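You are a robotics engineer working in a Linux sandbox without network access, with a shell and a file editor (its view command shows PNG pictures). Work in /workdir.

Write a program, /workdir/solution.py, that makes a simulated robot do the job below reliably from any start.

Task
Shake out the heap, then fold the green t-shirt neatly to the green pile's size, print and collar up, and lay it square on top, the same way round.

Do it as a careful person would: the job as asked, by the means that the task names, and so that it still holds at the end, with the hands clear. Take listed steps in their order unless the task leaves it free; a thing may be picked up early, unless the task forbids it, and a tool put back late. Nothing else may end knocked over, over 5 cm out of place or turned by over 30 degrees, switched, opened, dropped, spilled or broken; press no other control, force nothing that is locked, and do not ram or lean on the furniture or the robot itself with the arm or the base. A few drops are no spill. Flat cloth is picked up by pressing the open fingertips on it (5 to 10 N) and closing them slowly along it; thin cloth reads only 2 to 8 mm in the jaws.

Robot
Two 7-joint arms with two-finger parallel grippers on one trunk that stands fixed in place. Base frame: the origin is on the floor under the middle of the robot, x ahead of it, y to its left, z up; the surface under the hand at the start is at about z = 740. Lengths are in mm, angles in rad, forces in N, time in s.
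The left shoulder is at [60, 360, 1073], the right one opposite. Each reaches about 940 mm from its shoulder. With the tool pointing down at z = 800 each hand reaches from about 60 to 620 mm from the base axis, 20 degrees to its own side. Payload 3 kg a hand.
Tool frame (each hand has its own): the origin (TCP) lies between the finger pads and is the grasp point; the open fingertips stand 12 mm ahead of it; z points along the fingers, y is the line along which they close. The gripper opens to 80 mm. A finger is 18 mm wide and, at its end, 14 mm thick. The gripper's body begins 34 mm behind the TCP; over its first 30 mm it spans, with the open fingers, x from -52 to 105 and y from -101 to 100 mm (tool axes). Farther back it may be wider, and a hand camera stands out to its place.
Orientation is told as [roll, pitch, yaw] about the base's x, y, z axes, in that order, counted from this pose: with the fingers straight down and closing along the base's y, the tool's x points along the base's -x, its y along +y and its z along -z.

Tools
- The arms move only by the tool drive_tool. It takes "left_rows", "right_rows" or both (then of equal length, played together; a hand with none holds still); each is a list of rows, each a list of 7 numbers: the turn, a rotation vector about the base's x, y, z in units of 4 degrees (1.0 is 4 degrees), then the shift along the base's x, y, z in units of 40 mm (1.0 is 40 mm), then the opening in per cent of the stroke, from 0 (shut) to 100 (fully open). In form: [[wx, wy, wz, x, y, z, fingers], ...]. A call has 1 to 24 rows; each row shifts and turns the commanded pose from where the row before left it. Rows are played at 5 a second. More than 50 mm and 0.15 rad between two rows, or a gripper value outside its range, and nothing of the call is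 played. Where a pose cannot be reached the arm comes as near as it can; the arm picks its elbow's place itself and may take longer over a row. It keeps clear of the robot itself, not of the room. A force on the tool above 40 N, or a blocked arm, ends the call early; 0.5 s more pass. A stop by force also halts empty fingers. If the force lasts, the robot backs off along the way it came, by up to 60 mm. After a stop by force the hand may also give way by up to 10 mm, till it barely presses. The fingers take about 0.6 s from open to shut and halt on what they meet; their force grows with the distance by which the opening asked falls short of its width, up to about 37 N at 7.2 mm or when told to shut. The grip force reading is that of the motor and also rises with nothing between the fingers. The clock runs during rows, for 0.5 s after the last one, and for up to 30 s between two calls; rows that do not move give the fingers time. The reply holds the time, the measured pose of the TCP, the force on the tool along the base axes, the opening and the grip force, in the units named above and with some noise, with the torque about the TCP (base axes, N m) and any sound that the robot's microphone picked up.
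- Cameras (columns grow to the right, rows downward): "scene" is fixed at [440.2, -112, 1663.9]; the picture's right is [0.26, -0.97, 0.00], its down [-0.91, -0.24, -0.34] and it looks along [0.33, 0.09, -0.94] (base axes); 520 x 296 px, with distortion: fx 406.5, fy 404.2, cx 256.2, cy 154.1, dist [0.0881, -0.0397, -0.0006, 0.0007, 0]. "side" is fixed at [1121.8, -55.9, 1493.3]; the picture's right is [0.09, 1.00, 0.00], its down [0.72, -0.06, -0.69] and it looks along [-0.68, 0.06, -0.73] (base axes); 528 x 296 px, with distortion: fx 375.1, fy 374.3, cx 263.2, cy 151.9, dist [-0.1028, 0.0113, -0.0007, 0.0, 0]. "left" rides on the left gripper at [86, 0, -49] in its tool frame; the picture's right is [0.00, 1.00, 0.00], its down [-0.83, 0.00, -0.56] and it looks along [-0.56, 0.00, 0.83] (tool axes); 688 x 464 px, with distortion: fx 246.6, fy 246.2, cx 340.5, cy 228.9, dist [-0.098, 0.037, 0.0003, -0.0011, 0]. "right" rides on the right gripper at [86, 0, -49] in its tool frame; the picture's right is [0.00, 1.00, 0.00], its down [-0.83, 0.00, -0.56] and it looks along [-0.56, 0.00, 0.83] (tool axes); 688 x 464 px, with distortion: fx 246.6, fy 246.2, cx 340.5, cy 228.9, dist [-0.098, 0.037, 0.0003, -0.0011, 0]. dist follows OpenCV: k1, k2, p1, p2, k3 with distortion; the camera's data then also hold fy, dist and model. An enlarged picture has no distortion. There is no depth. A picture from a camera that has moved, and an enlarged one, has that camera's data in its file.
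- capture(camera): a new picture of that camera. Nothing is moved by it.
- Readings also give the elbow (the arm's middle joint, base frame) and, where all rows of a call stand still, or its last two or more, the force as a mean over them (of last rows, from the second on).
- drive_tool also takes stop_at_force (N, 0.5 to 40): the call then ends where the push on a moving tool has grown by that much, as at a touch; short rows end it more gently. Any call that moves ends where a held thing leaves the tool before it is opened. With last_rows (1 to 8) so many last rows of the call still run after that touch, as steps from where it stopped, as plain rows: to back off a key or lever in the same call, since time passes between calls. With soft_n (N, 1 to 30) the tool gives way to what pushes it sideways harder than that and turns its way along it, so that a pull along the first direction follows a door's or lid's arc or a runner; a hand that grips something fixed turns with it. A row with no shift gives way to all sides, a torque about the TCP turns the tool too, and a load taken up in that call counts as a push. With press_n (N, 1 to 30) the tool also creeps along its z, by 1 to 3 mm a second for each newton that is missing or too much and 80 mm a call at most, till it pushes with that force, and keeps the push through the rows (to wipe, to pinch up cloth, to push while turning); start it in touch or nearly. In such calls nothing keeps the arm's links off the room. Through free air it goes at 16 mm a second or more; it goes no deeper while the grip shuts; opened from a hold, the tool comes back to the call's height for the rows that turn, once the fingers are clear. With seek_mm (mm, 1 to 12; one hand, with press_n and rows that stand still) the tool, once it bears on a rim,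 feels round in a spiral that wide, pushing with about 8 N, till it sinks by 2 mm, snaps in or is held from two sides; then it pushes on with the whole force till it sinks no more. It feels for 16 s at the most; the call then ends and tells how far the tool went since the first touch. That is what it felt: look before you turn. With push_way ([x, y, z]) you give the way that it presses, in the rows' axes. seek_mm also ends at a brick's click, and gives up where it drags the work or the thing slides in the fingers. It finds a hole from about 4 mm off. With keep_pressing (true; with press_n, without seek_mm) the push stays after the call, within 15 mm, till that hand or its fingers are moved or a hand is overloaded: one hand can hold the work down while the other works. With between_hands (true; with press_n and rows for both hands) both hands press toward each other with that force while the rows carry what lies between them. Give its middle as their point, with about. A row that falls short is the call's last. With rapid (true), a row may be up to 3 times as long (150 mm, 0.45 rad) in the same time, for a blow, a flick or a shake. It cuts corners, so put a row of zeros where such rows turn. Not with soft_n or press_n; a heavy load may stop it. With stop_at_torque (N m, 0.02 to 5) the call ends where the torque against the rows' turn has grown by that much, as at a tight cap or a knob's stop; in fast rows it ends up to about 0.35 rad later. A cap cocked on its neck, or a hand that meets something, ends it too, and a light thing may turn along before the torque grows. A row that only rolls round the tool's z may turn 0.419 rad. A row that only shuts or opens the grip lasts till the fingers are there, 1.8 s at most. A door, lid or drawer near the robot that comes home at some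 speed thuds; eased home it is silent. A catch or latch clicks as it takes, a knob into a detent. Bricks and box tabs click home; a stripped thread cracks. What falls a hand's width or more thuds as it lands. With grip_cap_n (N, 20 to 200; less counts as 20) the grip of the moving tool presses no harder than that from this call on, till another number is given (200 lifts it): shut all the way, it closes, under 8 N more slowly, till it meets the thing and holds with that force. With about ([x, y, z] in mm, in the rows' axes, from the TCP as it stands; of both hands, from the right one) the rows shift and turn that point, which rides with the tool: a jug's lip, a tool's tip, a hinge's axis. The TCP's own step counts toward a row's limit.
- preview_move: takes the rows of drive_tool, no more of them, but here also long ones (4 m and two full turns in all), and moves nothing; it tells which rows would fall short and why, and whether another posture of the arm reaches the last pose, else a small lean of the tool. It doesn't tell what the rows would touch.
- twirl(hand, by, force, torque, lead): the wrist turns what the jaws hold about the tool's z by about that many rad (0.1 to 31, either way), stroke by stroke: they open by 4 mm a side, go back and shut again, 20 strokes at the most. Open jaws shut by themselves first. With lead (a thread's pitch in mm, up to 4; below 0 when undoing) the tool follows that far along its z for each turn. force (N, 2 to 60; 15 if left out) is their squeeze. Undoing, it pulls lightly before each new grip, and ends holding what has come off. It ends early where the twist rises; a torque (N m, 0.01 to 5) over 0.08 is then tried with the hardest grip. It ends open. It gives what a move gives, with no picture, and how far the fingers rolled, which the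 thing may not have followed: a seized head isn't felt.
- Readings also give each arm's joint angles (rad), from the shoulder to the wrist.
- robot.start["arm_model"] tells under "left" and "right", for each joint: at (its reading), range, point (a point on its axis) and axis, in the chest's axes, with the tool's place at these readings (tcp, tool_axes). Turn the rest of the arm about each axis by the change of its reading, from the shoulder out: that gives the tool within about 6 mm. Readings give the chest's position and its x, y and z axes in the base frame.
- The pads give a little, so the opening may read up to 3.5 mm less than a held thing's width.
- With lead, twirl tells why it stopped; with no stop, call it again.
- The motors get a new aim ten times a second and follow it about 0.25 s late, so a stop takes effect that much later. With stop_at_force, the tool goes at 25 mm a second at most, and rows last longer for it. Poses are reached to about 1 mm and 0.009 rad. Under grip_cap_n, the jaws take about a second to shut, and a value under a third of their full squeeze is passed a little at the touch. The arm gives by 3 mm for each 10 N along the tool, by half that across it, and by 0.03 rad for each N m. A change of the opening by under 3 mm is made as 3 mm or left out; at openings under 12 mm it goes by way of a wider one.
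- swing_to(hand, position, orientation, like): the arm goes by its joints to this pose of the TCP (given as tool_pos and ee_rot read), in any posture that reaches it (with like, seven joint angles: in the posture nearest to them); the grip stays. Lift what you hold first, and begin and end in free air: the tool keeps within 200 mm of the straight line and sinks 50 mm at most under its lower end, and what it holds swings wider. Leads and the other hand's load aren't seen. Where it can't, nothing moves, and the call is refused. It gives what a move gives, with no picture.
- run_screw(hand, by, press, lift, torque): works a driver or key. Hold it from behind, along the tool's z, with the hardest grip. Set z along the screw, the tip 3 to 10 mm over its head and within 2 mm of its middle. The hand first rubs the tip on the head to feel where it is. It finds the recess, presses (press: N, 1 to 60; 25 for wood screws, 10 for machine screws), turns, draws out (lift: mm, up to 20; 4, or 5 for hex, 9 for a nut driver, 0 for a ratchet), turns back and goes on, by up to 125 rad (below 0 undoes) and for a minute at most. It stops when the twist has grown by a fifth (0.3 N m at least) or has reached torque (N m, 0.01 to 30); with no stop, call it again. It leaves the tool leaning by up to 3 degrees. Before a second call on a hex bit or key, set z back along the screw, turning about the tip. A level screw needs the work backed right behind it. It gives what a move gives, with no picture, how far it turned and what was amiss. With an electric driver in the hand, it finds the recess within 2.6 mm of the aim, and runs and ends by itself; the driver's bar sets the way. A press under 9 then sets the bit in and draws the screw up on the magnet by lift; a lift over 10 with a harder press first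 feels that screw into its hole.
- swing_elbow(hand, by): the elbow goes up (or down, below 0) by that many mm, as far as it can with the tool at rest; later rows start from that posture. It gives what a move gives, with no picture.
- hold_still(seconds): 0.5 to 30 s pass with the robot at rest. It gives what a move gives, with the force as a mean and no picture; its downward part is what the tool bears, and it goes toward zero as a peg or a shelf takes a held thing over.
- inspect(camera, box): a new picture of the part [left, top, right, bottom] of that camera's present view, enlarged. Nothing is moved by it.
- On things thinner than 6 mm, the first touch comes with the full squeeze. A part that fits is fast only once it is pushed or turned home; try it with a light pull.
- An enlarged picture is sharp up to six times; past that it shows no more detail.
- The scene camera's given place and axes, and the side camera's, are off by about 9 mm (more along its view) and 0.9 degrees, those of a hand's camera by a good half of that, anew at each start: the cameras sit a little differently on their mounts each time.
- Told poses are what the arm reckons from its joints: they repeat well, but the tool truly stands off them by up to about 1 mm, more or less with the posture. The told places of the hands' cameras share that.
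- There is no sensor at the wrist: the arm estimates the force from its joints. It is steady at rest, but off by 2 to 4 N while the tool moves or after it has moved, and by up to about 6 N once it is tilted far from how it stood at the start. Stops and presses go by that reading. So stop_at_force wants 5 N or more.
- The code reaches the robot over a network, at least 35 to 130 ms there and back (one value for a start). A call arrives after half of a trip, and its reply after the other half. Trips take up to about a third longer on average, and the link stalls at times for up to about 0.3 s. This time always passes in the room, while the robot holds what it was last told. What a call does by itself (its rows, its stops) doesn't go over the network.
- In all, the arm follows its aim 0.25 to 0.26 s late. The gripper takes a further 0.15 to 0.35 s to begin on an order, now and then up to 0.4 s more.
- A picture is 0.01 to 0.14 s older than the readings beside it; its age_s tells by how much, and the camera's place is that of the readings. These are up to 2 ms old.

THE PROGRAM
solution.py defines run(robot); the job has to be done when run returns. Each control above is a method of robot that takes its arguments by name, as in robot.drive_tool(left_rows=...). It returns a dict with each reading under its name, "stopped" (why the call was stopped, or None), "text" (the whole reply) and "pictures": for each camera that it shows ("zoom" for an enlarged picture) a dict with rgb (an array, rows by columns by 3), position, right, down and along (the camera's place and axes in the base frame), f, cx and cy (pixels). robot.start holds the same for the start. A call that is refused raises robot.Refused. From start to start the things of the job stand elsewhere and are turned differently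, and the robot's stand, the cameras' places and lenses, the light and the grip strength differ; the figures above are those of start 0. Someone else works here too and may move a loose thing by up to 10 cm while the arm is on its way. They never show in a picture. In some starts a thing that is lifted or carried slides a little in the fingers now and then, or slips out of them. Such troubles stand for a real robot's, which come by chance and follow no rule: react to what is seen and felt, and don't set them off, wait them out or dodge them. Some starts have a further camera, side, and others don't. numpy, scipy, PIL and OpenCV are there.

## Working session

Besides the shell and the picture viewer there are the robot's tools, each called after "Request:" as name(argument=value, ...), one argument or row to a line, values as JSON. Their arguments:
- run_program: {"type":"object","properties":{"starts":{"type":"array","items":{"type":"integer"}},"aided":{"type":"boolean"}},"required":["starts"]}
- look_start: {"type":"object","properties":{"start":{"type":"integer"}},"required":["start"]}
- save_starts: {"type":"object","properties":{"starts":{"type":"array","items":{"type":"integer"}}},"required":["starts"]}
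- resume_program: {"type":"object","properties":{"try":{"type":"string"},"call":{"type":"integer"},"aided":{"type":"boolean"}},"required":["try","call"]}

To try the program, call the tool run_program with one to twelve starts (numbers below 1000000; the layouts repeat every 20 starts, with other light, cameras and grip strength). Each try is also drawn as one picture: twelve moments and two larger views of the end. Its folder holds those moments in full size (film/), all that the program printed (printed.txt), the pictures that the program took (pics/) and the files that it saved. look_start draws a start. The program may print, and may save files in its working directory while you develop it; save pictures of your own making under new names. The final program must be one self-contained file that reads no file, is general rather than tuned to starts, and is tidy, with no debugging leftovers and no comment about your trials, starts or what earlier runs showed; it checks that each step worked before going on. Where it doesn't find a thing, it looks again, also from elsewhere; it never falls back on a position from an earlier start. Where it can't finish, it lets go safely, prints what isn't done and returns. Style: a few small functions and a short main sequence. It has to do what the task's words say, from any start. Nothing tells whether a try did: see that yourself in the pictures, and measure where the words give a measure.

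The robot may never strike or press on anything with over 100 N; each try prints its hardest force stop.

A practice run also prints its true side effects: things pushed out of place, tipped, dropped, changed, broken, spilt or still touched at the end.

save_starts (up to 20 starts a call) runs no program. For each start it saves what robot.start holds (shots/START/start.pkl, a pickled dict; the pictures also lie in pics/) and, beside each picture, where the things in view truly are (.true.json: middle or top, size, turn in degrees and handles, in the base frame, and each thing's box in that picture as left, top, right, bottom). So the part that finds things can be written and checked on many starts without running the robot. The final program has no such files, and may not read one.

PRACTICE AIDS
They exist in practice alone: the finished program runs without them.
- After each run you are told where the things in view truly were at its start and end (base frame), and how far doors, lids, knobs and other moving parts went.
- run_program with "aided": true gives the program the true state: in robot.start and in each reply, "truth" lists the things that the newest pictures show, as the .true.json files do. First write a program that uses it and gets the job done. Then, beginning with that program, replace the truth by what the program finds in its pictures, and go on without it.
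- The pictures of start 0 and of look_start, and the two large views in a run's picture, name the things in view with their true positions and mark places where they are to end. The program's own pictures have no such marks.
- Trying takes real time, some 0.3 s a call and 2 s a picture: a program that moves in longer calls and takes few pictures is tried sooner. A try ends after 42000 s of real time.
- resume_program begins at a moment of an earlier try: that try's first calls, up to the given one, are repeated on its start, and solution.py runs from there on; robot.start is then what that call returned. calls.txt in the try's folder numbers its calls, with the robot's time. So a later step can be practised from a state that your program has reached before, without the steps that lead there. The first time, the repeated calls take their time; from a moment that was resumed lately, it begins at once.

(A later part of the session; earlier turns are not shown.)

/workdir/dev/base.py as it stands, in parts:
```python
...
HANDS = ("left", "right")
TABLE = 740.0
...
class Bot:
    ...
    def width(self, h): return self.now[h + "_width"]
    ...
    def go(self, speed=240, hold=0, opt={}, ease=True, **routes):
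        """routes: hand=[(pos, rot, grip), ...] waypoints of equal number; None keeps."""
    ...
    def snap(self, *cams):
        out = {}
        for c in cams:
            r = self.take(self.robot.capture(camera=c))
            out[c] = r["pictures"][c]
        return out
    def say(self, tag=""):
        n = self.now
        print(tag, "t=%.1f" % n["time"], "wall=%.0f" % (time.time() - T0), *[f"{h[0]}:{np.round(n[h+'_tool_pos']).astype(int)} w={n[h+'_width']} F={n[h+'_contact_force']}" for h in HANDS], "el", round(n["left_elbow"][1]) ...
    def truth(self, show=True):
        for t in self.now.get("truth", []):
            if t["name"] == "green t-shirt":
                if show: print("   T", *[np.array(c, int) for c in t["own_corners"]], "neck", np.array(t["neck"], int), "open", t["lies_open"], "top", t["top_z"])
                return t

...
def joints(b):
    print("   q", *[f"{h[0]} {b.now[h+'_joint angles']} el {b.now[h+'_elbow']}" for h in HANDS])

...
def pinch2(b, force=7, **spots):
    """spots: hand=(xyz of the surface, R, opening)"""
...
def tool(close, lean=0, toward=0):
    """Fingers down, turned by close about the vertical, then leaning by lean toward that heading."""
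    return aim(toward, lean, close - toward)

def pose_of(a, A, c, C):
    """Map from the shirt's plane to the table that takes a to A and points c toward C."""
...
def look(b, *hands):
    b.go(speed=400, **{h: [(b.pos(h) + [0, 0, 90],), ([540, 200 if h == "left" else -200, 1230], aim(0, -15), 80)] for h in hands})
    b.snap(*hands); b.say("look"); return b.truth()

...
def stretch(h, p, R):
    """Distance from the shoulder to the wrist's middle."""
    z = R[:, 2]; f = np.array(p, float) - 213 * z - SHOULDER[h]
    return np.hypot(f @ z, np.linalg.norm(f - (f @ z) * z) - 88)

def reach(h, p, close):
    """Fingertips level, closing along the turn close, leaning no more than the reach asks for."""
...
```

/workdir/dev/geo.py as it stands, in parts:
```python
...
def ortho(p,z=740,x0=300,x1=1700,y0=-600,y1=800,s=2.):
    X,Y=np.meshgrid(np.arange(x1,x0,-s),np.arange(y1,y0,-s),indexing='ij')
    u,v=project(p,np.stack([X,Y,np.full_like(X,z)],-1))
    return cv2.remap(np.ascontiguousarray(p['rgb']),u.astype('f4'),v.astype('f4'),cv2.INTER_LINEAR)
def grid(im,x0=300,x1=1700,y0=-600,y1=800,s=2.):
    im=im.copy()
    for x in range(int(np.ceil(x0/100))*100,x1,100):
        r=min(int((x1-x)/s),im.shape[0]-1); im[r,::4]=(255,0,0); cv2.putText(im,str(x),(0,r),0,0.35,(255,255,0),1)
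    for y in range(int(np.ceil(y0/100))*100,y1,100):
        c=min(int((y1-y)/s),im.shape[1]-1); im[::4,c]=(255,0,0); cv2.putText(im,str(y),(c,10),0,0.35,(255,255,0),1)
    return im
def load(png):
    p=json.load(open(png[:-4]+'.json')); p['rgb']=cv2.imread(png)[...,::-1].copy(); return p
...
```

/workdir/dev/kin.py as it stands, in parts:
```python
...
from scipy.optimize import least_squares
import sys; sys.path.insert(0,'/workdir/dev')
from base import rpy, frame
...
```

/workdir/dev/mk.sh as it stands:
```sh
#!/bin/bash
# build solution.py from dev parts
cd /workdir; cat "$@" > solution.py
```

Request:
resume_program(
  try="009_start2",
  call=41,
  aided=true,
)

```text
start 2: the program ran to its end; ended at 70 s after 19 calls; force stops 0; side effects: none; picture: runs/010_start2/film.png
truly, at the start (base frame, mm): green t-shirt middle [698.0, -233.0, 784.0], its own corners (two of the hem, then the upper outer ends) [[792.0, -225.0, 743.0], [688.0, -251.0, 742.0], [779.0, -108.0, 752.0], [767.0, -292.0, 741.0]], the middle of its top edge [589.0, -201.0, 744.0], 12% lying open; folded green t-shirt middle [768.0, 250.0, 769.0], turned -72.0 degrees; folded green t-shirt middle [772.0, 243.0, 749.0], turned -75.0 degrees
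truly, at the end (base frame, mm): green t-shirt middle [674.0, -74.0, 752.0], its own corners (two of the hem, then the upper outer ends) [[564.0, 259.0, 762.0], [841.0, 250.0, 781.0], [928.0, -268.0, 741.0], [690.0, -222.0, 753.0]], the middle of its top edge [615.0, -367.0, 742.0], 72% lying open
   T [506 319 761] [730   6 742] [ 482 -419  661] [943  23 748] neck [ 771 -316  742] open 0.64 top 792.0
[[ 0.58 -0.77  0.27]
 [-0.7  -0.64 -0.32]
 [ 0.42  0.   -0.91]]
shut t=54.2 wall=177 l:[494 310 786] w=2.6 F=[0.6, -0.8, 0.2] r:[ 858 -194  757] w=5.2 F=[-2.1, -1.6, 8.2] el 333
side hold t=57.5 wall=208 l:[ 721  296 1329] w=2.6 F=[0.8, -0.1, -1.7] r:[ 799 -300 1324] w=4.7 F=[0.3, -1.9, -2.2] el 355
   T [ 747  299 1305] [762 248 891] [ 807 -272  814] [ 854 -211 1127] neck [ 832 -338 1194] open 0.16 top 1328.0
   q l [0.195, -0.059, -0.087, 1.791, -0.138, 0.627, -1.389] el [122.9, 355.0, 1392.8] r [-0.021, 0.201, 0.124, 1.47, -0.138, 0.7, -1.414] el [204.0, -352.8, 1365.8]
laid t=63.7 wall=258 l:[419 263 775] w=2.6 F=[1.0, 0.0, -0.2] r:[ 498 -335  774] w=4.7 F=[2.1, 0.1, 0.8] el 312
   T [436 260 761] [838 251 781] [ 928 -268  741] [ 689 -222  753] neck [ 611 -364  743] open 0.74 top 793.0
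   q l [0.312, 0.267, -0.026, 2.773, 0.091, 0.099, -1.372] el [216.0, 311.9, 1356.0] r [-0.084, 0.367, 0.105, 2.566, -0.19, 0.215, -1.372] el [249.8, -367.1, 1339.1]
look t=69.8 wall=294 l:[ 540  199 1230] w=79.6 F=[1.0, -1.5, -0.4] r:[ 540 -200 1230] w=79.8 F=[1.3, -0.8, 0.3] el 336
   T [564 259 762] [841 250 781] [ 928 -268  741] [ 690 -222  753] neck [ 615 -367  742] open 0.72 top 793.0
```

```bash
cd /workdir; cat > dev/show.py <<'EOF'
# show.py run  spec...   spec = cam:index[:o]  (o = rectified)
import sys; sys.path.insert(0,'/workdir/dev')
from geo import *
run=sys.argv[1]; ims=[]
for s in sys.argv[2:]:
    a=s.split(':'); r=run
    if len(a)>3: r=a[3]
    fs=sorted(glob.glob(f'/workdir/runs/{r}/pics/*_{a[0]}.png')); p=load(fs[int(a[1])])
    if len(a)>2 and a[2]:
        z=742 if a[2]=='o' else float(a[2])
        im=grid(ortho(p,z,420,1100,-480,540,1.6),420,1100,-480,540,1.6)
    else: im=cv2.resize(p['rgb'],(638,int(638*p['rgb'].shape[0]/p['rgb'].shape[1])),interpolation=cv2.INTER_CUBIC)
    c=np.zeros((430,640,3),np.uint8); c[:im.shape[0],:im.shape[1]]=im[:430,:640]
    cv2.putText(c,r+' '+fs[int(a[1])].split('/')[-1],(200,424),0,0.45,(255,0,0),1); ims.append(c)
n=2 if len(ims) in (2,4) else min(3,len(ims))
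while len(ims)%n: ims.append(np.zeros_like(ims[0]))
cv2.imwrite('/workdir/dev/v.png',np.vstack([np.hstack(ims[i:i+n]) for i in range(0,len(ims),n)])[...,::-1])
EOF
cat runs/010_start2/calls.txt | tail -20 | awk '{printf "%s:%s:%s ", $1,$2,$4}'; python3 dev/show.py 010_start2 side:-3 left:-2 side:-2 side:-1 left:-1:o right:-1:o
```

```text
41:43.2:capture 42:46.4:drive_tool 43:47.4:drive_tool 44:48.6:drive_tool 45:54.2:drive_tool 46:57.5:drive_tool 47:57.6:capture 48:57.7:capture 49:57.8:capture 50:60.0:drive_tool 51:63.7:drive_tool 52:63.8:capture 53:63.9:capture 54:65.9:drive_tool 55:67.0:drive_tool 56:69.8:drive_tool 57:69.9:capture 58:70.0:capture 59:70.0:capture 60:70.1:capture 
```

View /workdir/dev/v.png

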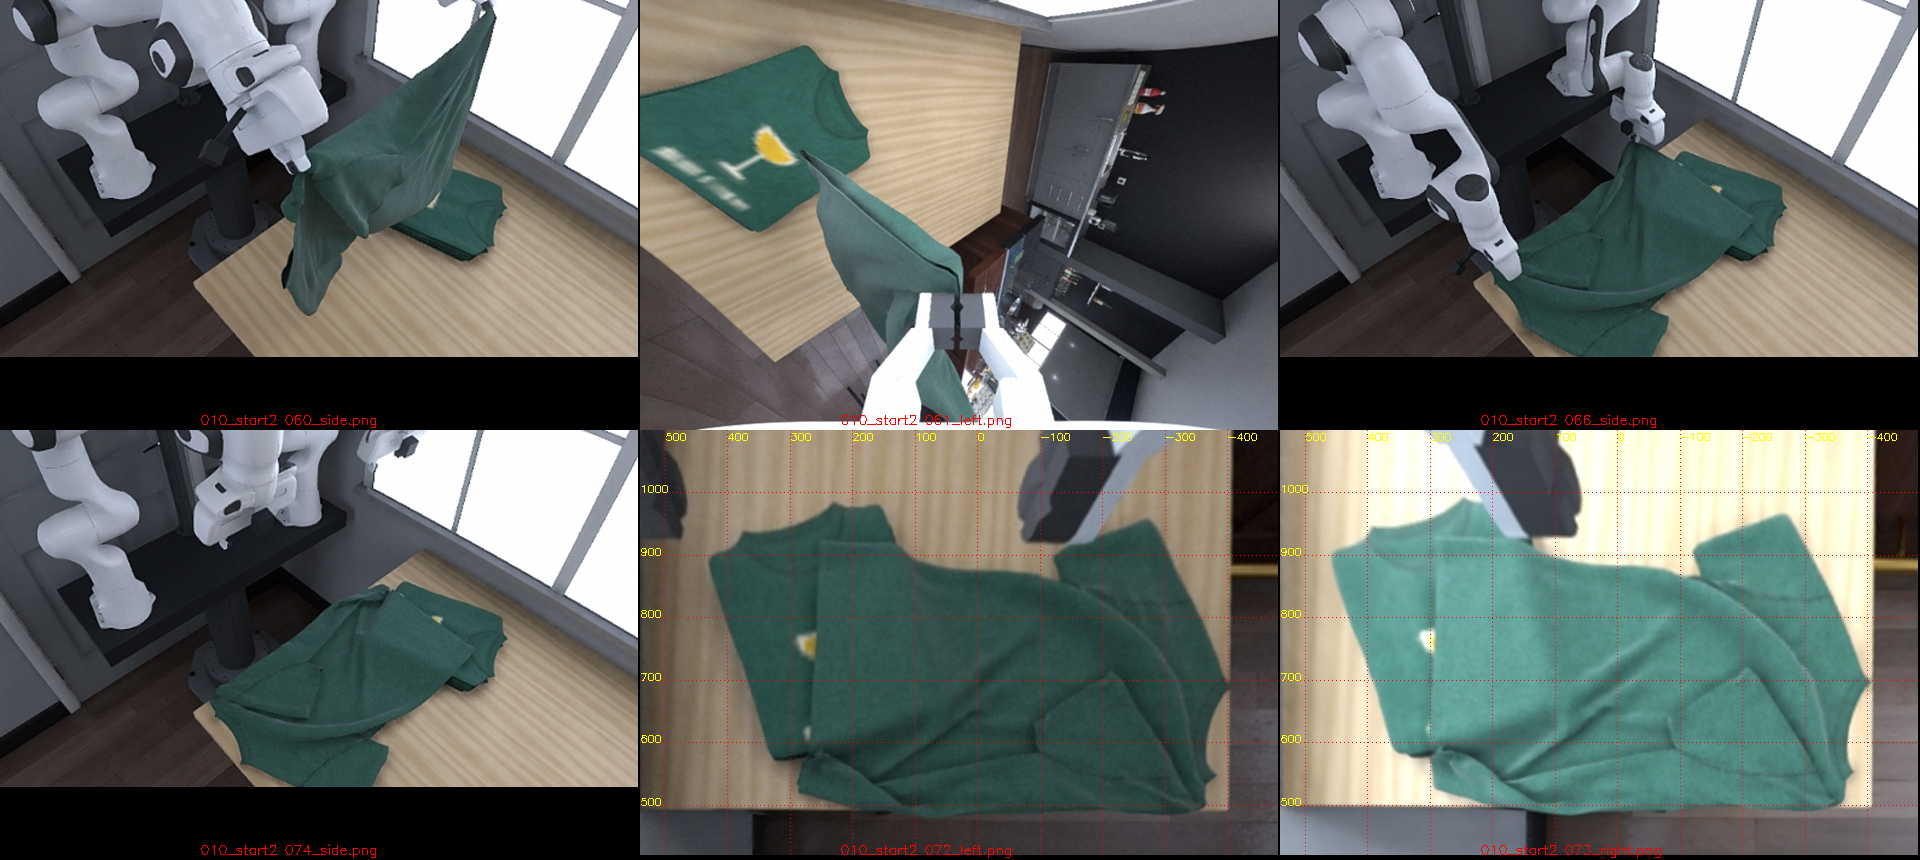

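```bash
cd /workdir; cat > dev/e7.py <<'EOF'

def run(robot):
    b = Bot(robot)
    pinch2(b, right=([772, -345, TABLE], tool(90), 40), left=([770, 240, 779], tool(-90), 40))
    def side(pts, D=630, **k):
        b.go(right=[([x, -345, z], tool(90, tl)) for x, z, tl in pts], left=[([x, -345 + D, max(z, 798)], tool(-90, tl)) for x, z, tl in pts], **k)
    side([(700, 950, 0), (750, 1300, 20)], D=615, speed=300)
    b.say("615")
    side([(750, 1300, 20)], D=635, hold=3)
    b.snap("side", "scene"); b.say("side hold"); b.truth()
    side([(750, 1265, 20), (520, 1030, 0), (800, 760, 0)], D=630, speed=200)
    side([(800, 757, 0)], D=620)
    b.go(left=(None, None, 30), right=(None, None, 30))
    look(b, "left", "right"); b.snap("side", "scene")
EOF
dev/mk.sh dev/base.py dev/e7.py
```

```text
(no output)
```

Request:
resume_program(
  try="010_start2",
  call=56,
  aided=true,
)

```text
start 2: the program ran to its end; ended at 96 s after 16 calls; force stops 0; side effects: none; picture: runs/011_start2/film.png
truly, at the start (base frame, mm): green t-shirt middle [698.0, -233.0, 784.0], its own corners (two of the hem, then the upper outer ends) [[792.0, -225.0, 743.0], [688.0, -251.0, 742.0], [779.0, -108.0, 752.0], [767.0, -292.0, 741.0]], the middle of its top edge [589.0, -201.0, 744.0], 12% lying open; folded green t-shirt middle [768.0, 250.0, 769.0], turned -72.0 degrees; folded green t-shirt middle [772.0, 243.0, 749.0], turned -75.0 degrees
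truly, at the end (base frame, mm): green t-shirt middle [665.0, -83.0, 759.0], its own corners (two of the hem, then the upper outer ends) [[689.0, 254.0, 781.0], [655.0, 249.0, 783.0], [611.0, -289.0, 748.0], [698.0, -181.0, 741.0]], the middle of its top edge [659.0, -361.0, 742.0], 49% lying open
shut t=80.9 wall=283 l:[770 239 794] w=2.9 F=[-1.0, -0.9, 7.0] r:[ 773 -344  754] w=3.1 F=[-0.1, 0.1, 7.1] el 308
615 t=84.4 wall=313 l:[ 751  270 1296] w=2.6 F=[0.3, -0.3, -0.6] r:[ 750 -345 1296] w=3.1 F=[0.8, -0.1, -2.5] el 336
side hold t=85.8 wall=323 l:[ 750  290 1300] w=2.6 F=[1.1, -1.9, -0.6] r:[ 750 -345 1300] w=3.1 F=[1.1, -0.7, -1.4] el 342
   T [749 240 973] [ 770  258 1140] [ 785 -283 1090] [ 710 -189  817] neck [ 731 -359 1150] open 0.14 top 1301.0
look t=95.1 wall=403 l:[ 540  200 1229] w=80.1 F=[0.9, -0.2, -0.1] r:[ 539 -200 1229] w=79.6 F=[1.3, -2.1, -0.6] el 336
   T [689 254 781] [655 249 783] [ 611 -289  748] [ 698 -181  741] neck [ 659 -361  742] open 0.49 top 801.0
```

```bash
cd /workdir; cat runs/011_start2/calls.txt | tail -16 | awk '{printf "%s:%s:%s ", $1,$2,$4}'; python3 dev/show.py 011_start2 side:-2 scene:-2 side:-1 scene:-1 left:-1:o right:-1:o
```

```text
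57:72.4:drive_tool 58:74.1:drive_tool 59:75.3:drive_tool 60:80.9:drive_tool 61:84.4:drive_tool 62:85.8:drive_tool 63:85.9:capture 64:86.0:capture 65:90.6:drive_tool 66:91.4:drive_tool 67:92.6:drive_tool 68:95.1:drive_tool 69:95.2:capture 70:95.3:capture 71:95.4:capture 72:95.5:capture 
```

View /workdir/dev/v.png

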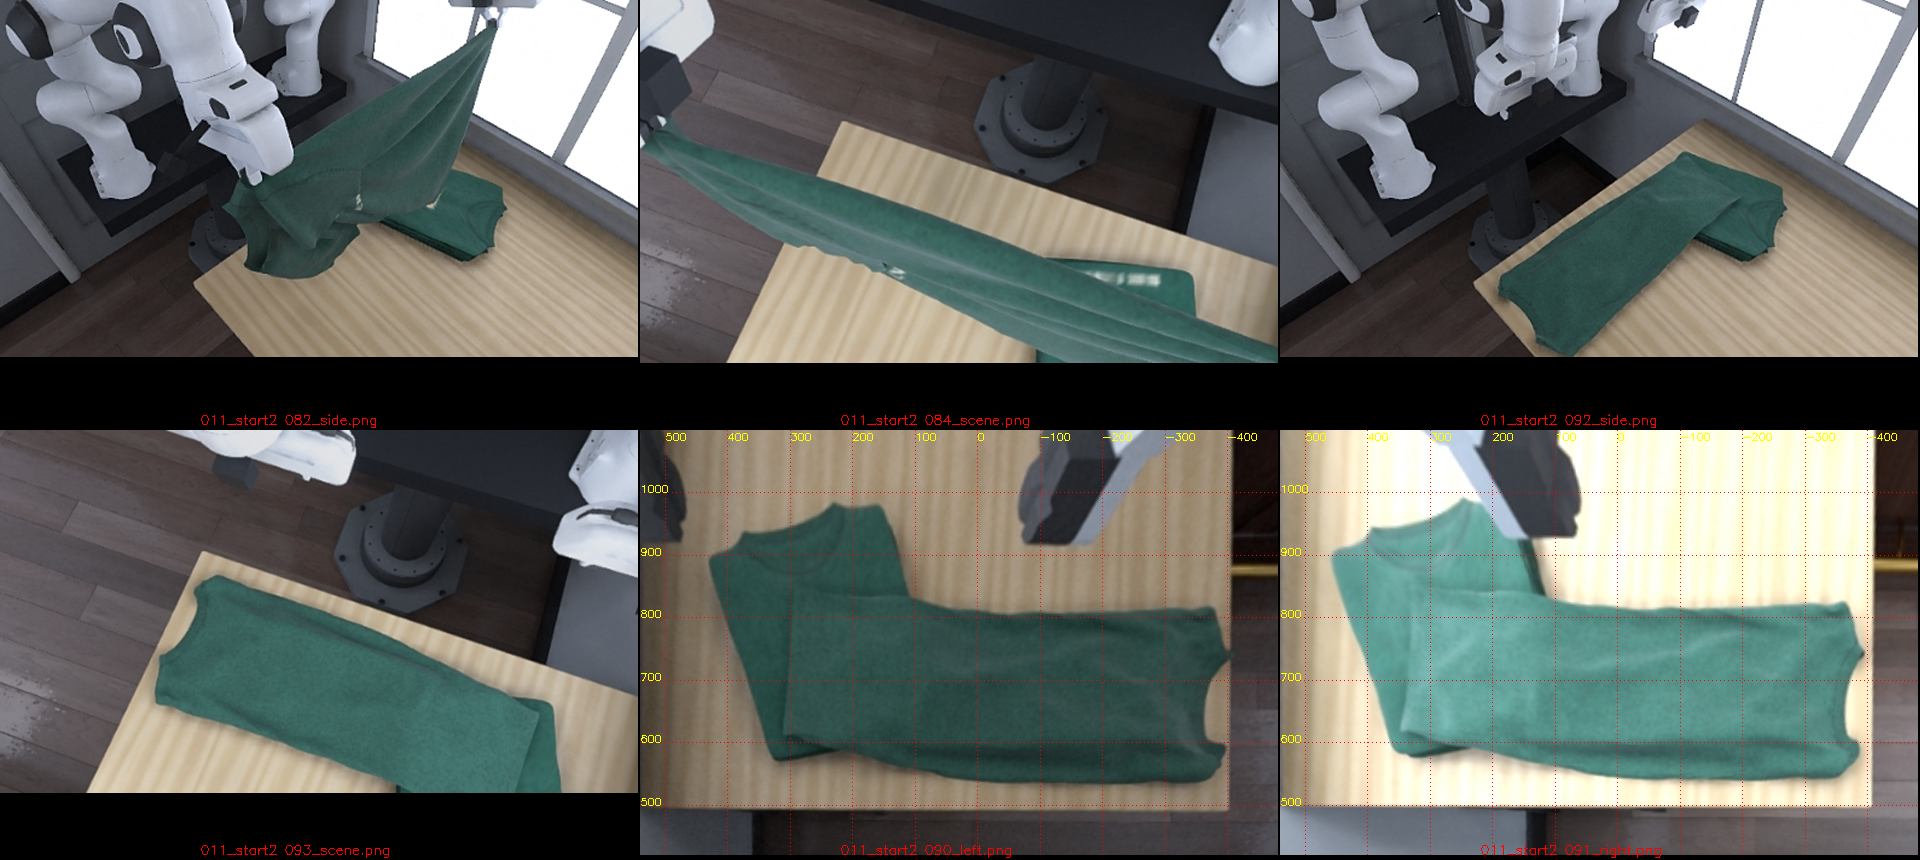

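```bash
cd /workdir; cat > dev/e8.py <<'EOF'

def pair(b, pts, half, **k):
    """pts: (x, y, z, turn, lean, toward)"""
    out = {"left": [], "right": []}
    for x, y, z, turn, lean, toward in pts:
        d = half * np.array([-np.sin(np.radians(turn)), np.cos(np.radians(turn)), 0])
        out["left"].append((np.array([x, y, z]) + d, tool(turn + 90, lean, toward)))
        out["right"].append((np.array([x, y, z]) - d, tool(turn + 90, lean, toward)))
    b.go(**out, **k)

def run(robot):
    b = Bot(robot)
    pinch2(b, right=([568, -25, TABLE + 4], tool(0), 40), left=([783, -25, TABLE + 4], tool(0, 15, 0), 40))
    pair(b, [(675, -25, 950, -90, 10, 0), (675, -25, 1180, -90, 10, 0)], 110, speed=200)
    b.snap("side", "scene"); b.say("hang"); b.truth(); joints(b)
    pair(b, [(700, -40, 1180, -45, 20, 0), (720, -60, 1180, 0, 30, 0)], 110, speed=300, hold=1)
    b.snap("side", "scene"); b.say("turned"); b.truth(); joints(b)
    pair(b, [(900, -100, 1130, 0, 60, 0), (700, -100, 920, 0, 25, 0), (530, -100, 762, 0, 0, 0)], 110, speed=250)
    b.go(left=(None, None, 30), right=(None, None, 30))
    look(b, "left", "right"); b.snap("side", "scene")
EOF
dev/mk.sh dev/base.py dev/e8.py
```

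```text
(no output)
```

Request:
resume_program(
  try="011_start2",
  call=68,
  aided=true,
)

```text
start 2: the program ran to its end; ended at 119 s after 19 calls; force stops 0; side effects: none; picture: runs/012_start2/film.png
truly, at the start (base frame, mm): green t-shirt middle [698.0, -233.0, 784.0], its own corners (two of the hem, then the upper outer ends) [[792.0, -225.0, 743.0], [688.0, -251.0, 742.0], [779.0, -108.0, 752.0], [767.0, -292.0, 741.0]], the middle of its top edge [589.0, -201.0, 744.0], 12% lying open; folded green t-shirt middle [768.0, 250.0, 769.0], turned -72.0 degrees; folded green t-shirt middle [772.0, 243.0, 749.0], turned -75.0 degrees
truly, at the end (base frame, mm): green t-shirt middle [665.0, -83.0, 759.0], its own corners (two of the hem, then the upper outer ends) [[689.0, 254.0, 781.0], [655.0, 249.0, 783.0], [611.0, -289.0, 748.0], [698.0, -181.0, 741.0]], the middle of its top edge [659.0, -361.0, 742.0], 49% lying open
stopped: stopped in row 8 (left hand): the arm was blocked (arm near the other arm); the commanded pose is now the measured one
  MISS right 198 [568. -25. 784.]
  MISS left 219 [783. -25. 784.]
stopped: stopped in row 6 (left hand): the arm was blocked (arm near the other arm); the commanded pose is now the measured one
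  MISS right 141 [568. -25. 759.]
  MISS left 153 [783. -25. 759.]
shut t=106.0 wall=221 l:[735  22 875] w=0.0 F=[0.4, -1.0, 0.4] r:[559 -60 872] w=0.0 F=[1.8, -1.0, 1.4] el 349
  MISS left 307 [ 785.  -25. 1180.]
  MISS right 303 [ 565.  -25. 1180.]
hang t=106.8 wall=222 l:[738  19 880] w=0.0 F=[0.2, -1.0, -0.2] r:[560 -56 879] w=0.0 F=[0.8, -0.6, -1.3] el 345
   T [689 254 781] [655 249 783] [ 611 -289  748] [ 698 -181  741] neck [ 659 -361  742] open 0.49 top 801.0
   q l [-0.192, 1.236, 1.15, 1.243, -1.173, 1.265, 0.939] el [378.0, 345.1, 1145.0] r [0.218, 0.429, 0.332, 2.026, -0.143, 0.784, 0.637] el [252.1, -289.9, 1328.0]
turned t=110.9 wall=225 l:[ 720   49 1181] w=0.0 F=[0.9, -1.2, -0.2] r:[ 719 -171 1180] w=0.0 F=[1.3, -0.4, -1.3] el 247
   T [689 254 781] [655 249 783] [ 611 -289  748] [ 698 -181  741] neck [ 659 -361  742] open 0.49 top 801.0
   q l [0.979, 0.325, -0.581, 1.583, -0.068, 0.808, 2.073] el [189.8, 247.1, 1350.0] r [0.023, 0.131, 0.295, 1.799, -0.281, 0.731, -1.103] el [178.9, -333.1, 1375.9]
look t=118.9 wall=258 l:[ 540  200 1230] w=80.1 F=[1.1, -0.8, -0.2] r:[ 538 -200 1230] w=80.1 F=[0.5, -0.6, -1.3] el 335
   T [689 254 781] [655 249 783] [ 611 -289  748] [ 698 -181  741] neck [ 659 -361  742] open 0.49 top 801.0
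```

```bash
cd /workdir; cat > dev/e8.py <<'EOF'

def pair(b, pts, half, **k):
    """pts: (x, y, z, turn, lean, toward)"""
    out = {"left": [], "right": []}
    for x, y, z, turn, lean, toward in pts:
        d = half * np.array([-np.sin(np.radians(turn)), np.cos(np.radians(turn)), 0])
        s = np.clip(-turn / 90, 0, 1)
        out["left"].append((np.array([x, y, z]) + d, tool(turn + 62, lean, toward)))
        out["right"].append((np.array([x, y, z]) - d, Rot.from_euler("x", -22 * s, degrees=True).inv().as_matrix() @ tool(turn, lean * (1 - s), toward)))
    b.go(**out, **k)

def run(robot):
    b = Bot(robot)
    pinch2(b, right=([548, -25, TABLE + 2], tool(-90, 22, 90), 50), left=([787, -25, TABLE + 4], tool(-28, 12, -28), 40))
    if min(b.width(h) for h in HANDS) < 1: return
    pair(b, [(668, -25, 950, -90, 10, -28), (668, -25, 1180, -90, 10, -28)], 122, speed=200)
    b.snap("side", "scene"); b.say("hang"); b.truth(); joints(b)
    pair(b, [(700, -40, 1180, -45, 20, 0), (720, -60, 1180, 0, 30, 0)], 122, speed=300, hold=1)
    b.snap("side", "scene"); b.say("turned"); b.truth(); joints(b)
    pair(b, [(900, -100, 1130, 0, 60, 0), (700, -100, 920, 0, 25, 0), (530, -100, 762, 0, 0, 0)], 122, speed=250)
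    b.go(left=(None, None, 30), right=(None, None, 30))
    look(b, "left", "right"); b.snap("side", "scene")
EOF
dev/mk.sh dev/base.py dev/e8.py; python3 -c "
import sys; sys.path.insert(0,'dev')
from base import *
print(np.round(Rot.from_euler('x', -22, degrees=True).inv().as_matrix() @ tool(-90)-tool(-90,22,90),2), stretch('left',[787,-25,757],tool(-28,12,-28)))"
```

```text
[[-0.  0. -0.]
 [ 0.  0.  0.]
 [-0.  0.  0.]] 703.6525599873263
```

Request:
resume_program(
  try="011_start2",
  call=68,
  aided=true,
)

```text
start 2: the program ran to its end; ended at 124 s after 17 calls; force stops 0; side effects: none; picture: runs/013_start2/film.png
truly, at the start (base frame, mm): green t-shirt middle [698.0, -233.0, 784.0], its own corners (two of the hem, then the upper outer ends) [[792.0, -225.0, 743.0], [688.0, -251.0, 742.0], [779.0, -108.0, 752.0], [767.0, -292.0, 741.0]], the middle of its top edge [589.0, -201.0, 744.0], 12% lying open; folded green t-shirt middle [768.0, 250.0, 769.0], turned -72.0 degrees; folded green t-shirt middle [772.0, 243.0, 749.0], turned -75.0 degrees
truly, at the end (base frame, mm): green t-shirt middle [717.0, -104.0, 756.0], its own corners (two of the hem, then the upper outer ends) [[826.0, -254.0, 750.0], [827.0, 10.0, 742.0], [808.0, 31.0, 743.0], [731.0, -171.0, 759.0]], the middle of its top edge [843.0, -117.0, 758.0], 36% lying open
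shut t=105.6 wall=108 l:[789 -26 756] w=3.4 F=[-1.2, -0.6, 6.7] r:[550 -24 756] w=4.4 F=[4.2, 1.5, 8.7] el 205
  MISS left 131 [ 790.  -25. 1180.]
  MISS right 106 [ 546.  -25. 1180.]
hang t=108.0 wall=140 l:[ 788  -23 1049] w=2.9 F=[-1.1, -1.5, -0.6] r:[ 544  -26 1074] w=4.4 F=[3.6, -1.1, -2.6] el 211
   T [500  19 753] [674  47 742] [777 -30 741] [563 -42 840] neck [ 634 -130  753] open 0.22 top 1073.0
   q l [0.49, 1.1, -0.019, 0.438, 0.016, 1.429, -0.005] el [342.1, 211.1, 1142.9] r [0.243, 0.037, 0.29, 2.082, 0.435, 0.876, 1.84] el [141.9, -315.1, 1385.9]
turned t=111.2 wall=169 l:[ 720   61 1181] w=2.9 F=[0.8, -2.3, -1.7] r:[ 719 -181 1181] w=4.4 F=[1.2, 1.3, -1.0] el 269
   T [ 696 -211  838] [704  29 840] [729  60 858] [ 744 -135  964] neck [772 -92 867] open 0.15 top 1193.0
   q l [0.768, 0.276, -0.347, 1.607, -0.176, 0.81, 1.62] el [195.0, 268.9, 1355.9] r [0.122, 0.117, 0.173, 1.813, -0.246, 0.721, 0.442] el [174.8, -332.1, 1377.0]
look t=123.8 wall=273 l:[ 540  199 1230] w=80.1 F=[0.0, -0.4, -0.4] r:[ 540 -200 1228] w=79.6 F=[1.5, -1.6, -1.9] el 336
   T [ 826 -254  750] [827  10 742] [808  31 743] [ 731 -171  759] neck [ 843 -117  758] open 0.36 top 793.0
```

```bash
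cd /workdir; cat runs/013_start2/calls.txt | tail -17 | awk '{printf "%s:%s:%s ", $1,$2,$4}'; python3 dev/show.py 013_start2 side:-3 side:-2 scene:-2 side:-1 left:-1:o right:-1:o
```

```text
69:97.8:drive_tool 70:98.8:drive_tool 71:100.0:drive_tool 72:105.6:drive_tool 73:108.0:drive_tool 74:108.1:capture 75:108.2:capture 76:111.2:drive_tool 77:111.3:capture 78:111.4:capture 79:115.2:drive_tool 80:121.6:drive_tool 81:123.8:drive_tool 82:123.9:capture 83:124.0:capture 84:124.1:capture 85:124.2:capture 
```

View /workdir/dev/v.png

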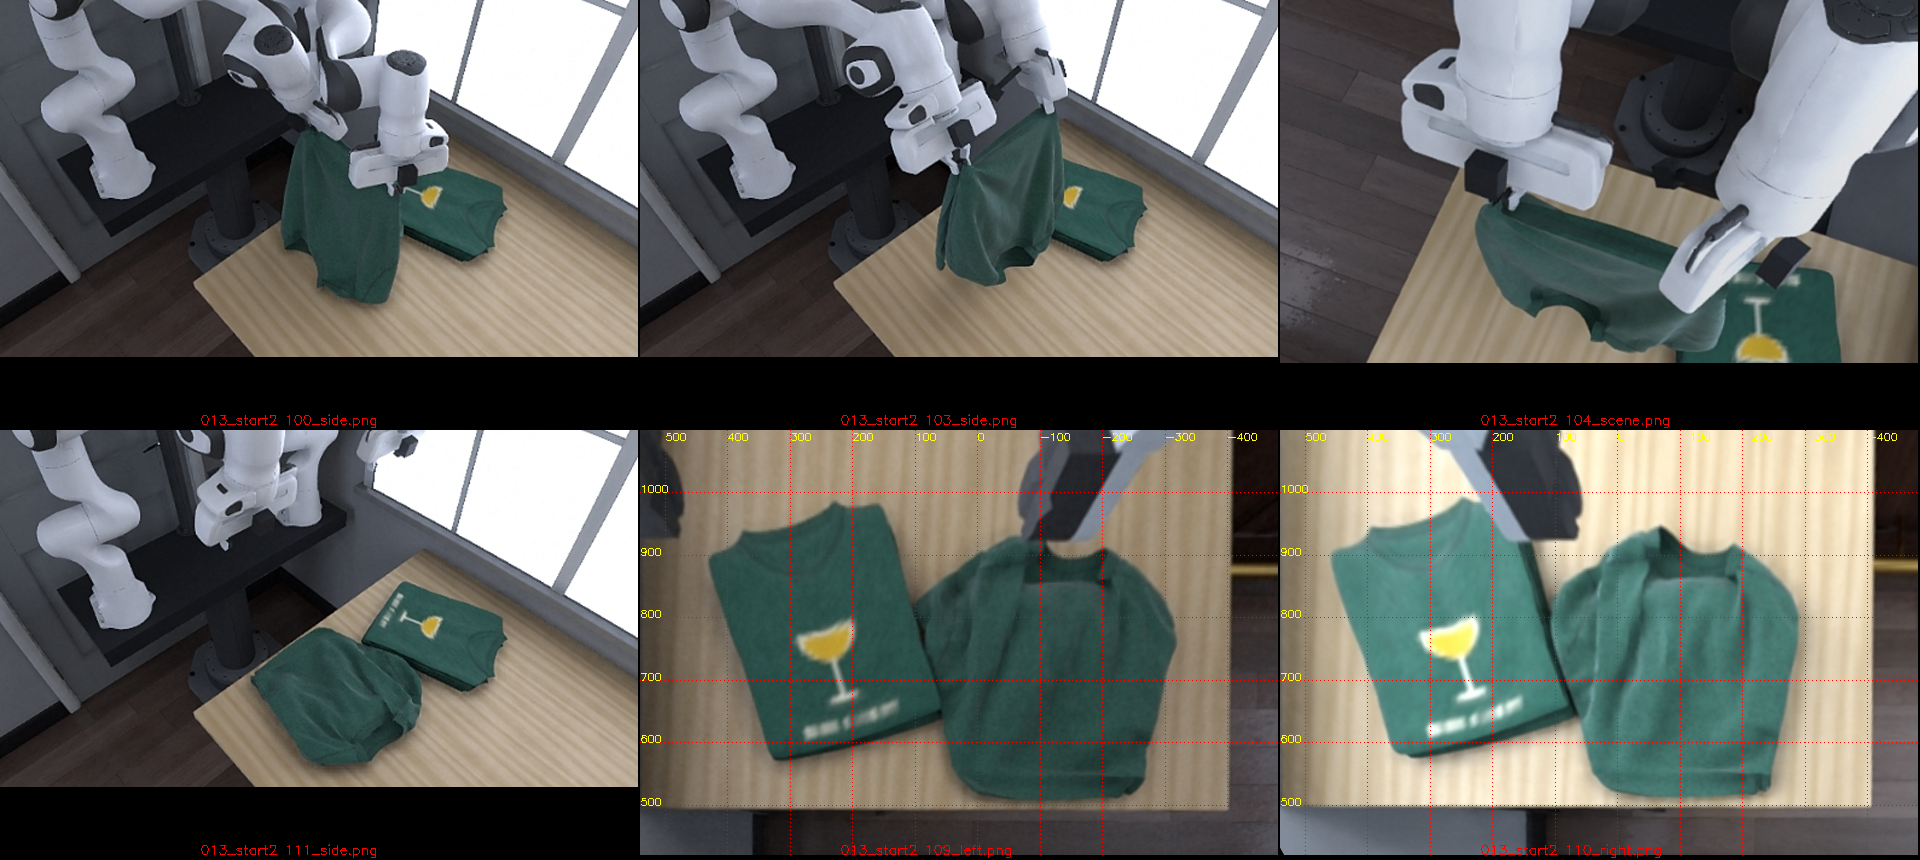

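```bash
cd /workdir; cat > dev/e9.py <<'EOF'

def run(robot):
    b = Bot(robot)
    def side(pts, D=635, **k):
        b.go(right=[([x, -290, z], tool(90, tl)) for x, z, tl in pts], left=[([x, -290 + D, z], tool(-90, tl)) for x, z, tl in pts], **k)
    side([(970, 1265, 75)], speed=240, hold=1)
    side([(800, 1075, 45), (560, 830, 10), (510, 765, 0)], speed=250)
    side([(510, 760, 0)], D=620)
    b.go(left=(None, None, 30), right=(None, None, 30))
    t = look(b, "left", "right"); b.snap("side")
    f, a = pose_of((0, 11), t["neck"], (345, 160), t["own_corners"][3])
    ps = np.array([*f(270, 125), TABLE]); ph = np.array(t["own_corners"][0]) + [-5, -5, -2]
    print(ps, ph, a)
    pinch2(b, right=(ps, reach("right", ps + [0, 0, 14], 0), 45), left=(ph, reach("left", ph + [0, 0, 14], 0), 45))
    fold = 505 + 286
    def arc(p, x, z):
        r = (p[0] - x) / 2
        return [([x + r + r * np.cos(t), p[1], p[2] + 14 + (z - p[2]) * t / np.pi + (15 + 0.7 * r) * np.sin(t)], tool(0, 15 - 25 * t / np.pi)) for t in np.linspace(0, np.pi, 6)[1:]]
    b.go(speed=150, right=arc(ps, 2 * fold - ps[0] + 5, 748), left=arc(ph, 2 * fold - ph[0] - 25, ph[2] + 6))
    b.go(left=(None, None, 30), right=(None, None, 30))
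    t = look(b, "left", "right"); b.snap("side", "scene")
EOF
dev/mk.sh dev/base.py dev/e9.py
```

```text
(no output)
```

Request:
resume_program(
  try="011_start2",
  call=62,
  aided=true,
)

```text
start 2: the program ran to its end; ended at 121 s after 19 calls; force stops 0; side effects: none; picture: runs/014_start2/film.png
truly, at the start (base frame, mm): green t-shirt middle [698.0, -233.0, 784.0], its own corners (two of the hem, then the upper outer ends) [[792.0, -225.0, 743.0], [688.0, -251.0, 742.0], [779.0, -108.0, 752.0], [767.0, -292.0, 741.0]], the middle of its top edge [589.0, -201.0, 744.0], 12% lying open; folded green t-shirt middle [768.0, 250.0, 769.0], turned -72.0 degrees; folded green t-shirt middle [772.0, 243.0, 749.0], turned -75.0 degrees
truly, at the end (base frame, mm): green t-shirt middle [671.0, -26.0, 760.0], its own corners (two of the hem, then the upper outer ends) [[738.0, 298.0, 793.0], [646.0, 308.0, 787.0], [707.0, -215.0, 753.0], [761.0, -178.0, 750.0]], the middle of its top edge [631.0, -308.0, 742.0], 55% lying open
look t=97.7 wall=251 l:[ 540  200 1231] w=79.8 F=[-0.4, 0.2, 0.2] r:[ 540 -199 1230] w=80.1 F=[1.2, -0.5, -1.0] el 337
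   T [819 297 781] [647 307 785] [ 708 -219  751] [ 941 -127  741] neck [ 628 -309  742] open 0.71 top 797.0
[ 882.55712939 -163.75307962  740.        ] [814. 292. 779.] 6.817955523643337
shut t=108.5 wall=346 l:[815 290 793] w=3.4 F=[0.1, -2.3, 7.7] r:[ 885 -164  756] w=3.4 F=[-0.8, -0.4, 7.4] el 334
  MISS right 9 [ 540. -200. 1230.]
look t=120.5 wall=492 l:[ 539  200 1225] w=80.1 F=[0.7, -1.1, 0.2] r:[ 538 -200 1222] w=80.1 F=[0.5, -0.5, -0.3] el 337
   T [738 298 793] [646 308 787] [ 707 -215  753] [ 761 -178  750] neck [ 631 -308  742] open 0.55 top 815.0
```

```bash
cd /workdir; cat runs/014_start2/calls.txt | tail -19 | awk '{printf "%s:%s:%s ", $1,$2,$4}'; python3 dev/show.py 014_start2 side:-2 left:-2:o right:-2:o side:-1 left:-1:o right:-1:o
```

```text
63:89.0:drive_tool 64:93.3:drive_tool 65:94.1:drive_tool 66:95.2:drive_tool 67:97.7:drive_tool 68:97.7:capture 69:97.8:capture 70:97.9:capture 71:100.5:drive_tool 72:101.7:drive_tool 73:102.9:drive_tool 74:108.5:drive_tool 75:111.1:drive_tool 76:118.2:drive_tool 77:120.5:drive_tool 78:120.6:capture 79:120.7:capture 80:120.8:capture 81:120.9:capture 
```

View /workdir/dev/v.png

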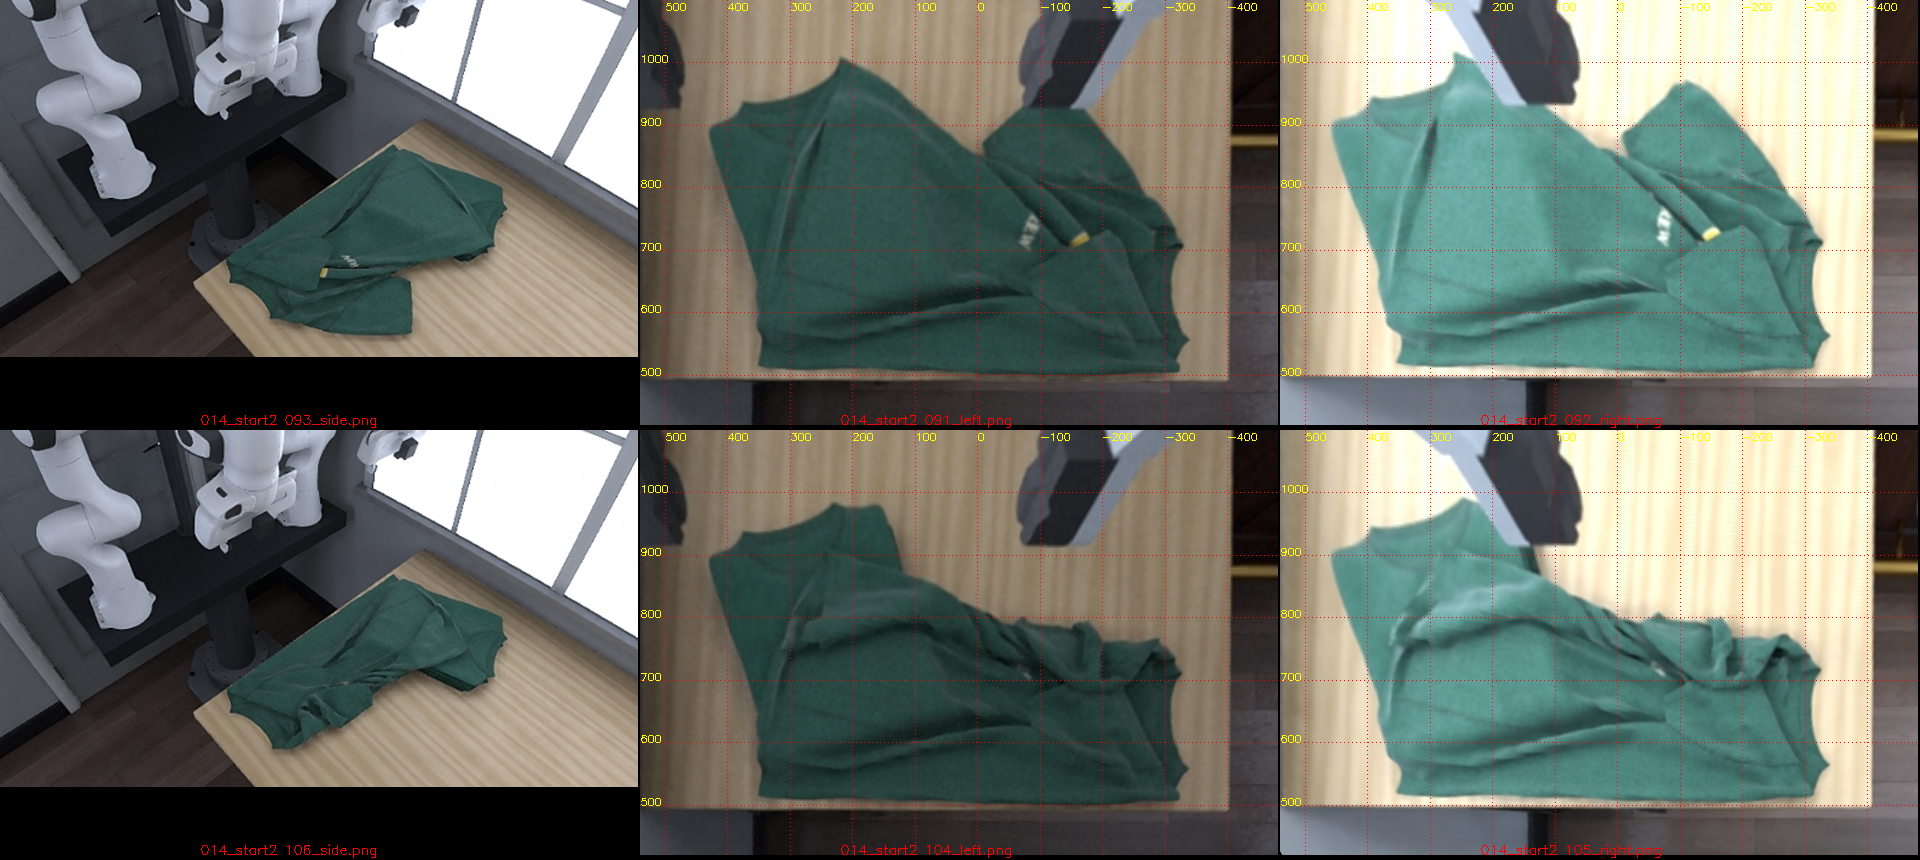

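```bash
cd /workdir; python3 - <<'EOF'
import json,glob,numpy as np
for i in range(20):
    th={}
    for f in glob.glob(f'shots/{i}/pics/*.true.json'):
        for t in json.load(open(f))['things']:
            if t['name'].startswith('folded'): th[t['centre'][2]]=t
    t=th[max(th)]; lo=th[min(th)]
    c=np.array(t['centre'][:2]); ps=np.radians(t['yaw']+90); a=np.array([np.cos(ps),np.sin(ps)]); n=np.array([-a[1],a[0]])
    P=lambda s,u:np.round(c+s*a+u*n).astype(int)
    r=lambda p,sg:int(np.hypot(p[0]-60,p[1]-360*sg))
    d=np.array(lo['centre'][:2])-c
    print(i,c,int(t['yaw']+90),'NL',P(-186,143),'NR',P(-186,-143),'FL',P(186,143),'FR',P(186,-143),'rR(-110)',r(P(-110,-152),-1),'rR(0)',r(P(0,-152),-1),'low',np.round([d@a,d@n]),lo['yaw']-t['yaw'],len(th))
EOF
```

```text
0 [836. 265.] 7 NL [634 384] NR [669 100] FL [1003  430] FR [1038  146] rR(-110) 825 rR(0) 925 low [ 5. -2.] -3.0 2
1 [781. 319.] -6 NL [611 481] NR [581 196] FL [981 442] FR [951 157] rR(-110) 803 rR(0) 880 low [  5. -13.] -2.0 2
2 [768. 250.] 18 NL [547 329] NR [635  57] FL [901 443] FR [989 171] rR(-110) 779 rR(0) 886 low [ 2. -8.] -3.0 2
3 [804. 323.] -6 NL [634 485] NR [604 200] FL [1004  446] FR [974 161] rR(-110) 823 rR(0) 901 low [  5. -13.] -3.0 2
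4 [788. 292.] -13 NL [639 473] NR [575 195] FL [1001  389] FR [937 111] rR(-110) 790 rR(0) 857 low [ 2. -6.] -2.0 2
5 [841. 276.] -17 NL [705 467] NR [621 194] FL [1061  358] FR [977  85] rR(-110) 819 rR(0) 885 low [0. 0.] -2.0 2
6 [787. 329.] -3 NL [609 482] NR [594 196] FL [980 462] FR [965 176] rR(-110) 815 rR(0) 897 low [  6. -13.] -3.0 2
7 [809. 295.] -3 NL [631 448] NR [616 162] FL [1002  428] FR [987 142] rR(-110) 810 rR(0) 895 low [  6. -12.] -3.0 2
8 [740. 298.] -1 NL [557 444] NR [552 158] FL [928 438] FR [923 152] rR(-110) 761 rR(0) 845 low [ 6. -9.] -2.0 2
9 [735. 323.] -7 NL [568 488] NR [533 204] FL [937 442] FR [902 158] rR(-110) 772 rR(0) 844 low [  4. -11.] -3.0 2
10 [742. 262.] 10 NL [534 371] NR [584  89] FL [900 435] FR [950 153] rR(-110) 751 rR(0) 850 low [5. 1.] -3.0 2
11 [781. 270.] -19 NL [652 466] NR [559 195] FL [1003  345] FR [910  74] rR(-110) 771 rR(0) 829 low [-1.  1.] -3.0 2
12 [738. 303.] 17 NL [518 385] NR [602 112] FL [874 494] FR [958 221] rR(-110) 784 rR(0) 888 low [ 2. -7.] -3.0 2
13 [820. 330.] 11 NL [610 435] NR [665 154] FL [975 506] FR [1030  225] rR(-110) 856 rR(0) 956 low [ 5. -1.] -3.0 2
14 [723. 273.] 8 NL [519 389] NR [559 106] FL [887 440] FR [927 157] rR(-110) 740 rR(0) 836 low [4. 0.] -2.0 2
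15 [765. 330.] 15 NL [548 420] NR [622 144] FL [908 516] FR [982 240] rR(-110) 819 rR(0) 921 low [ 4. -5.] -3.0 2Traceback (most recent call last):
  File "<stdin>", line 7, in <module>
ValueError: max() iterable argument is empty
```

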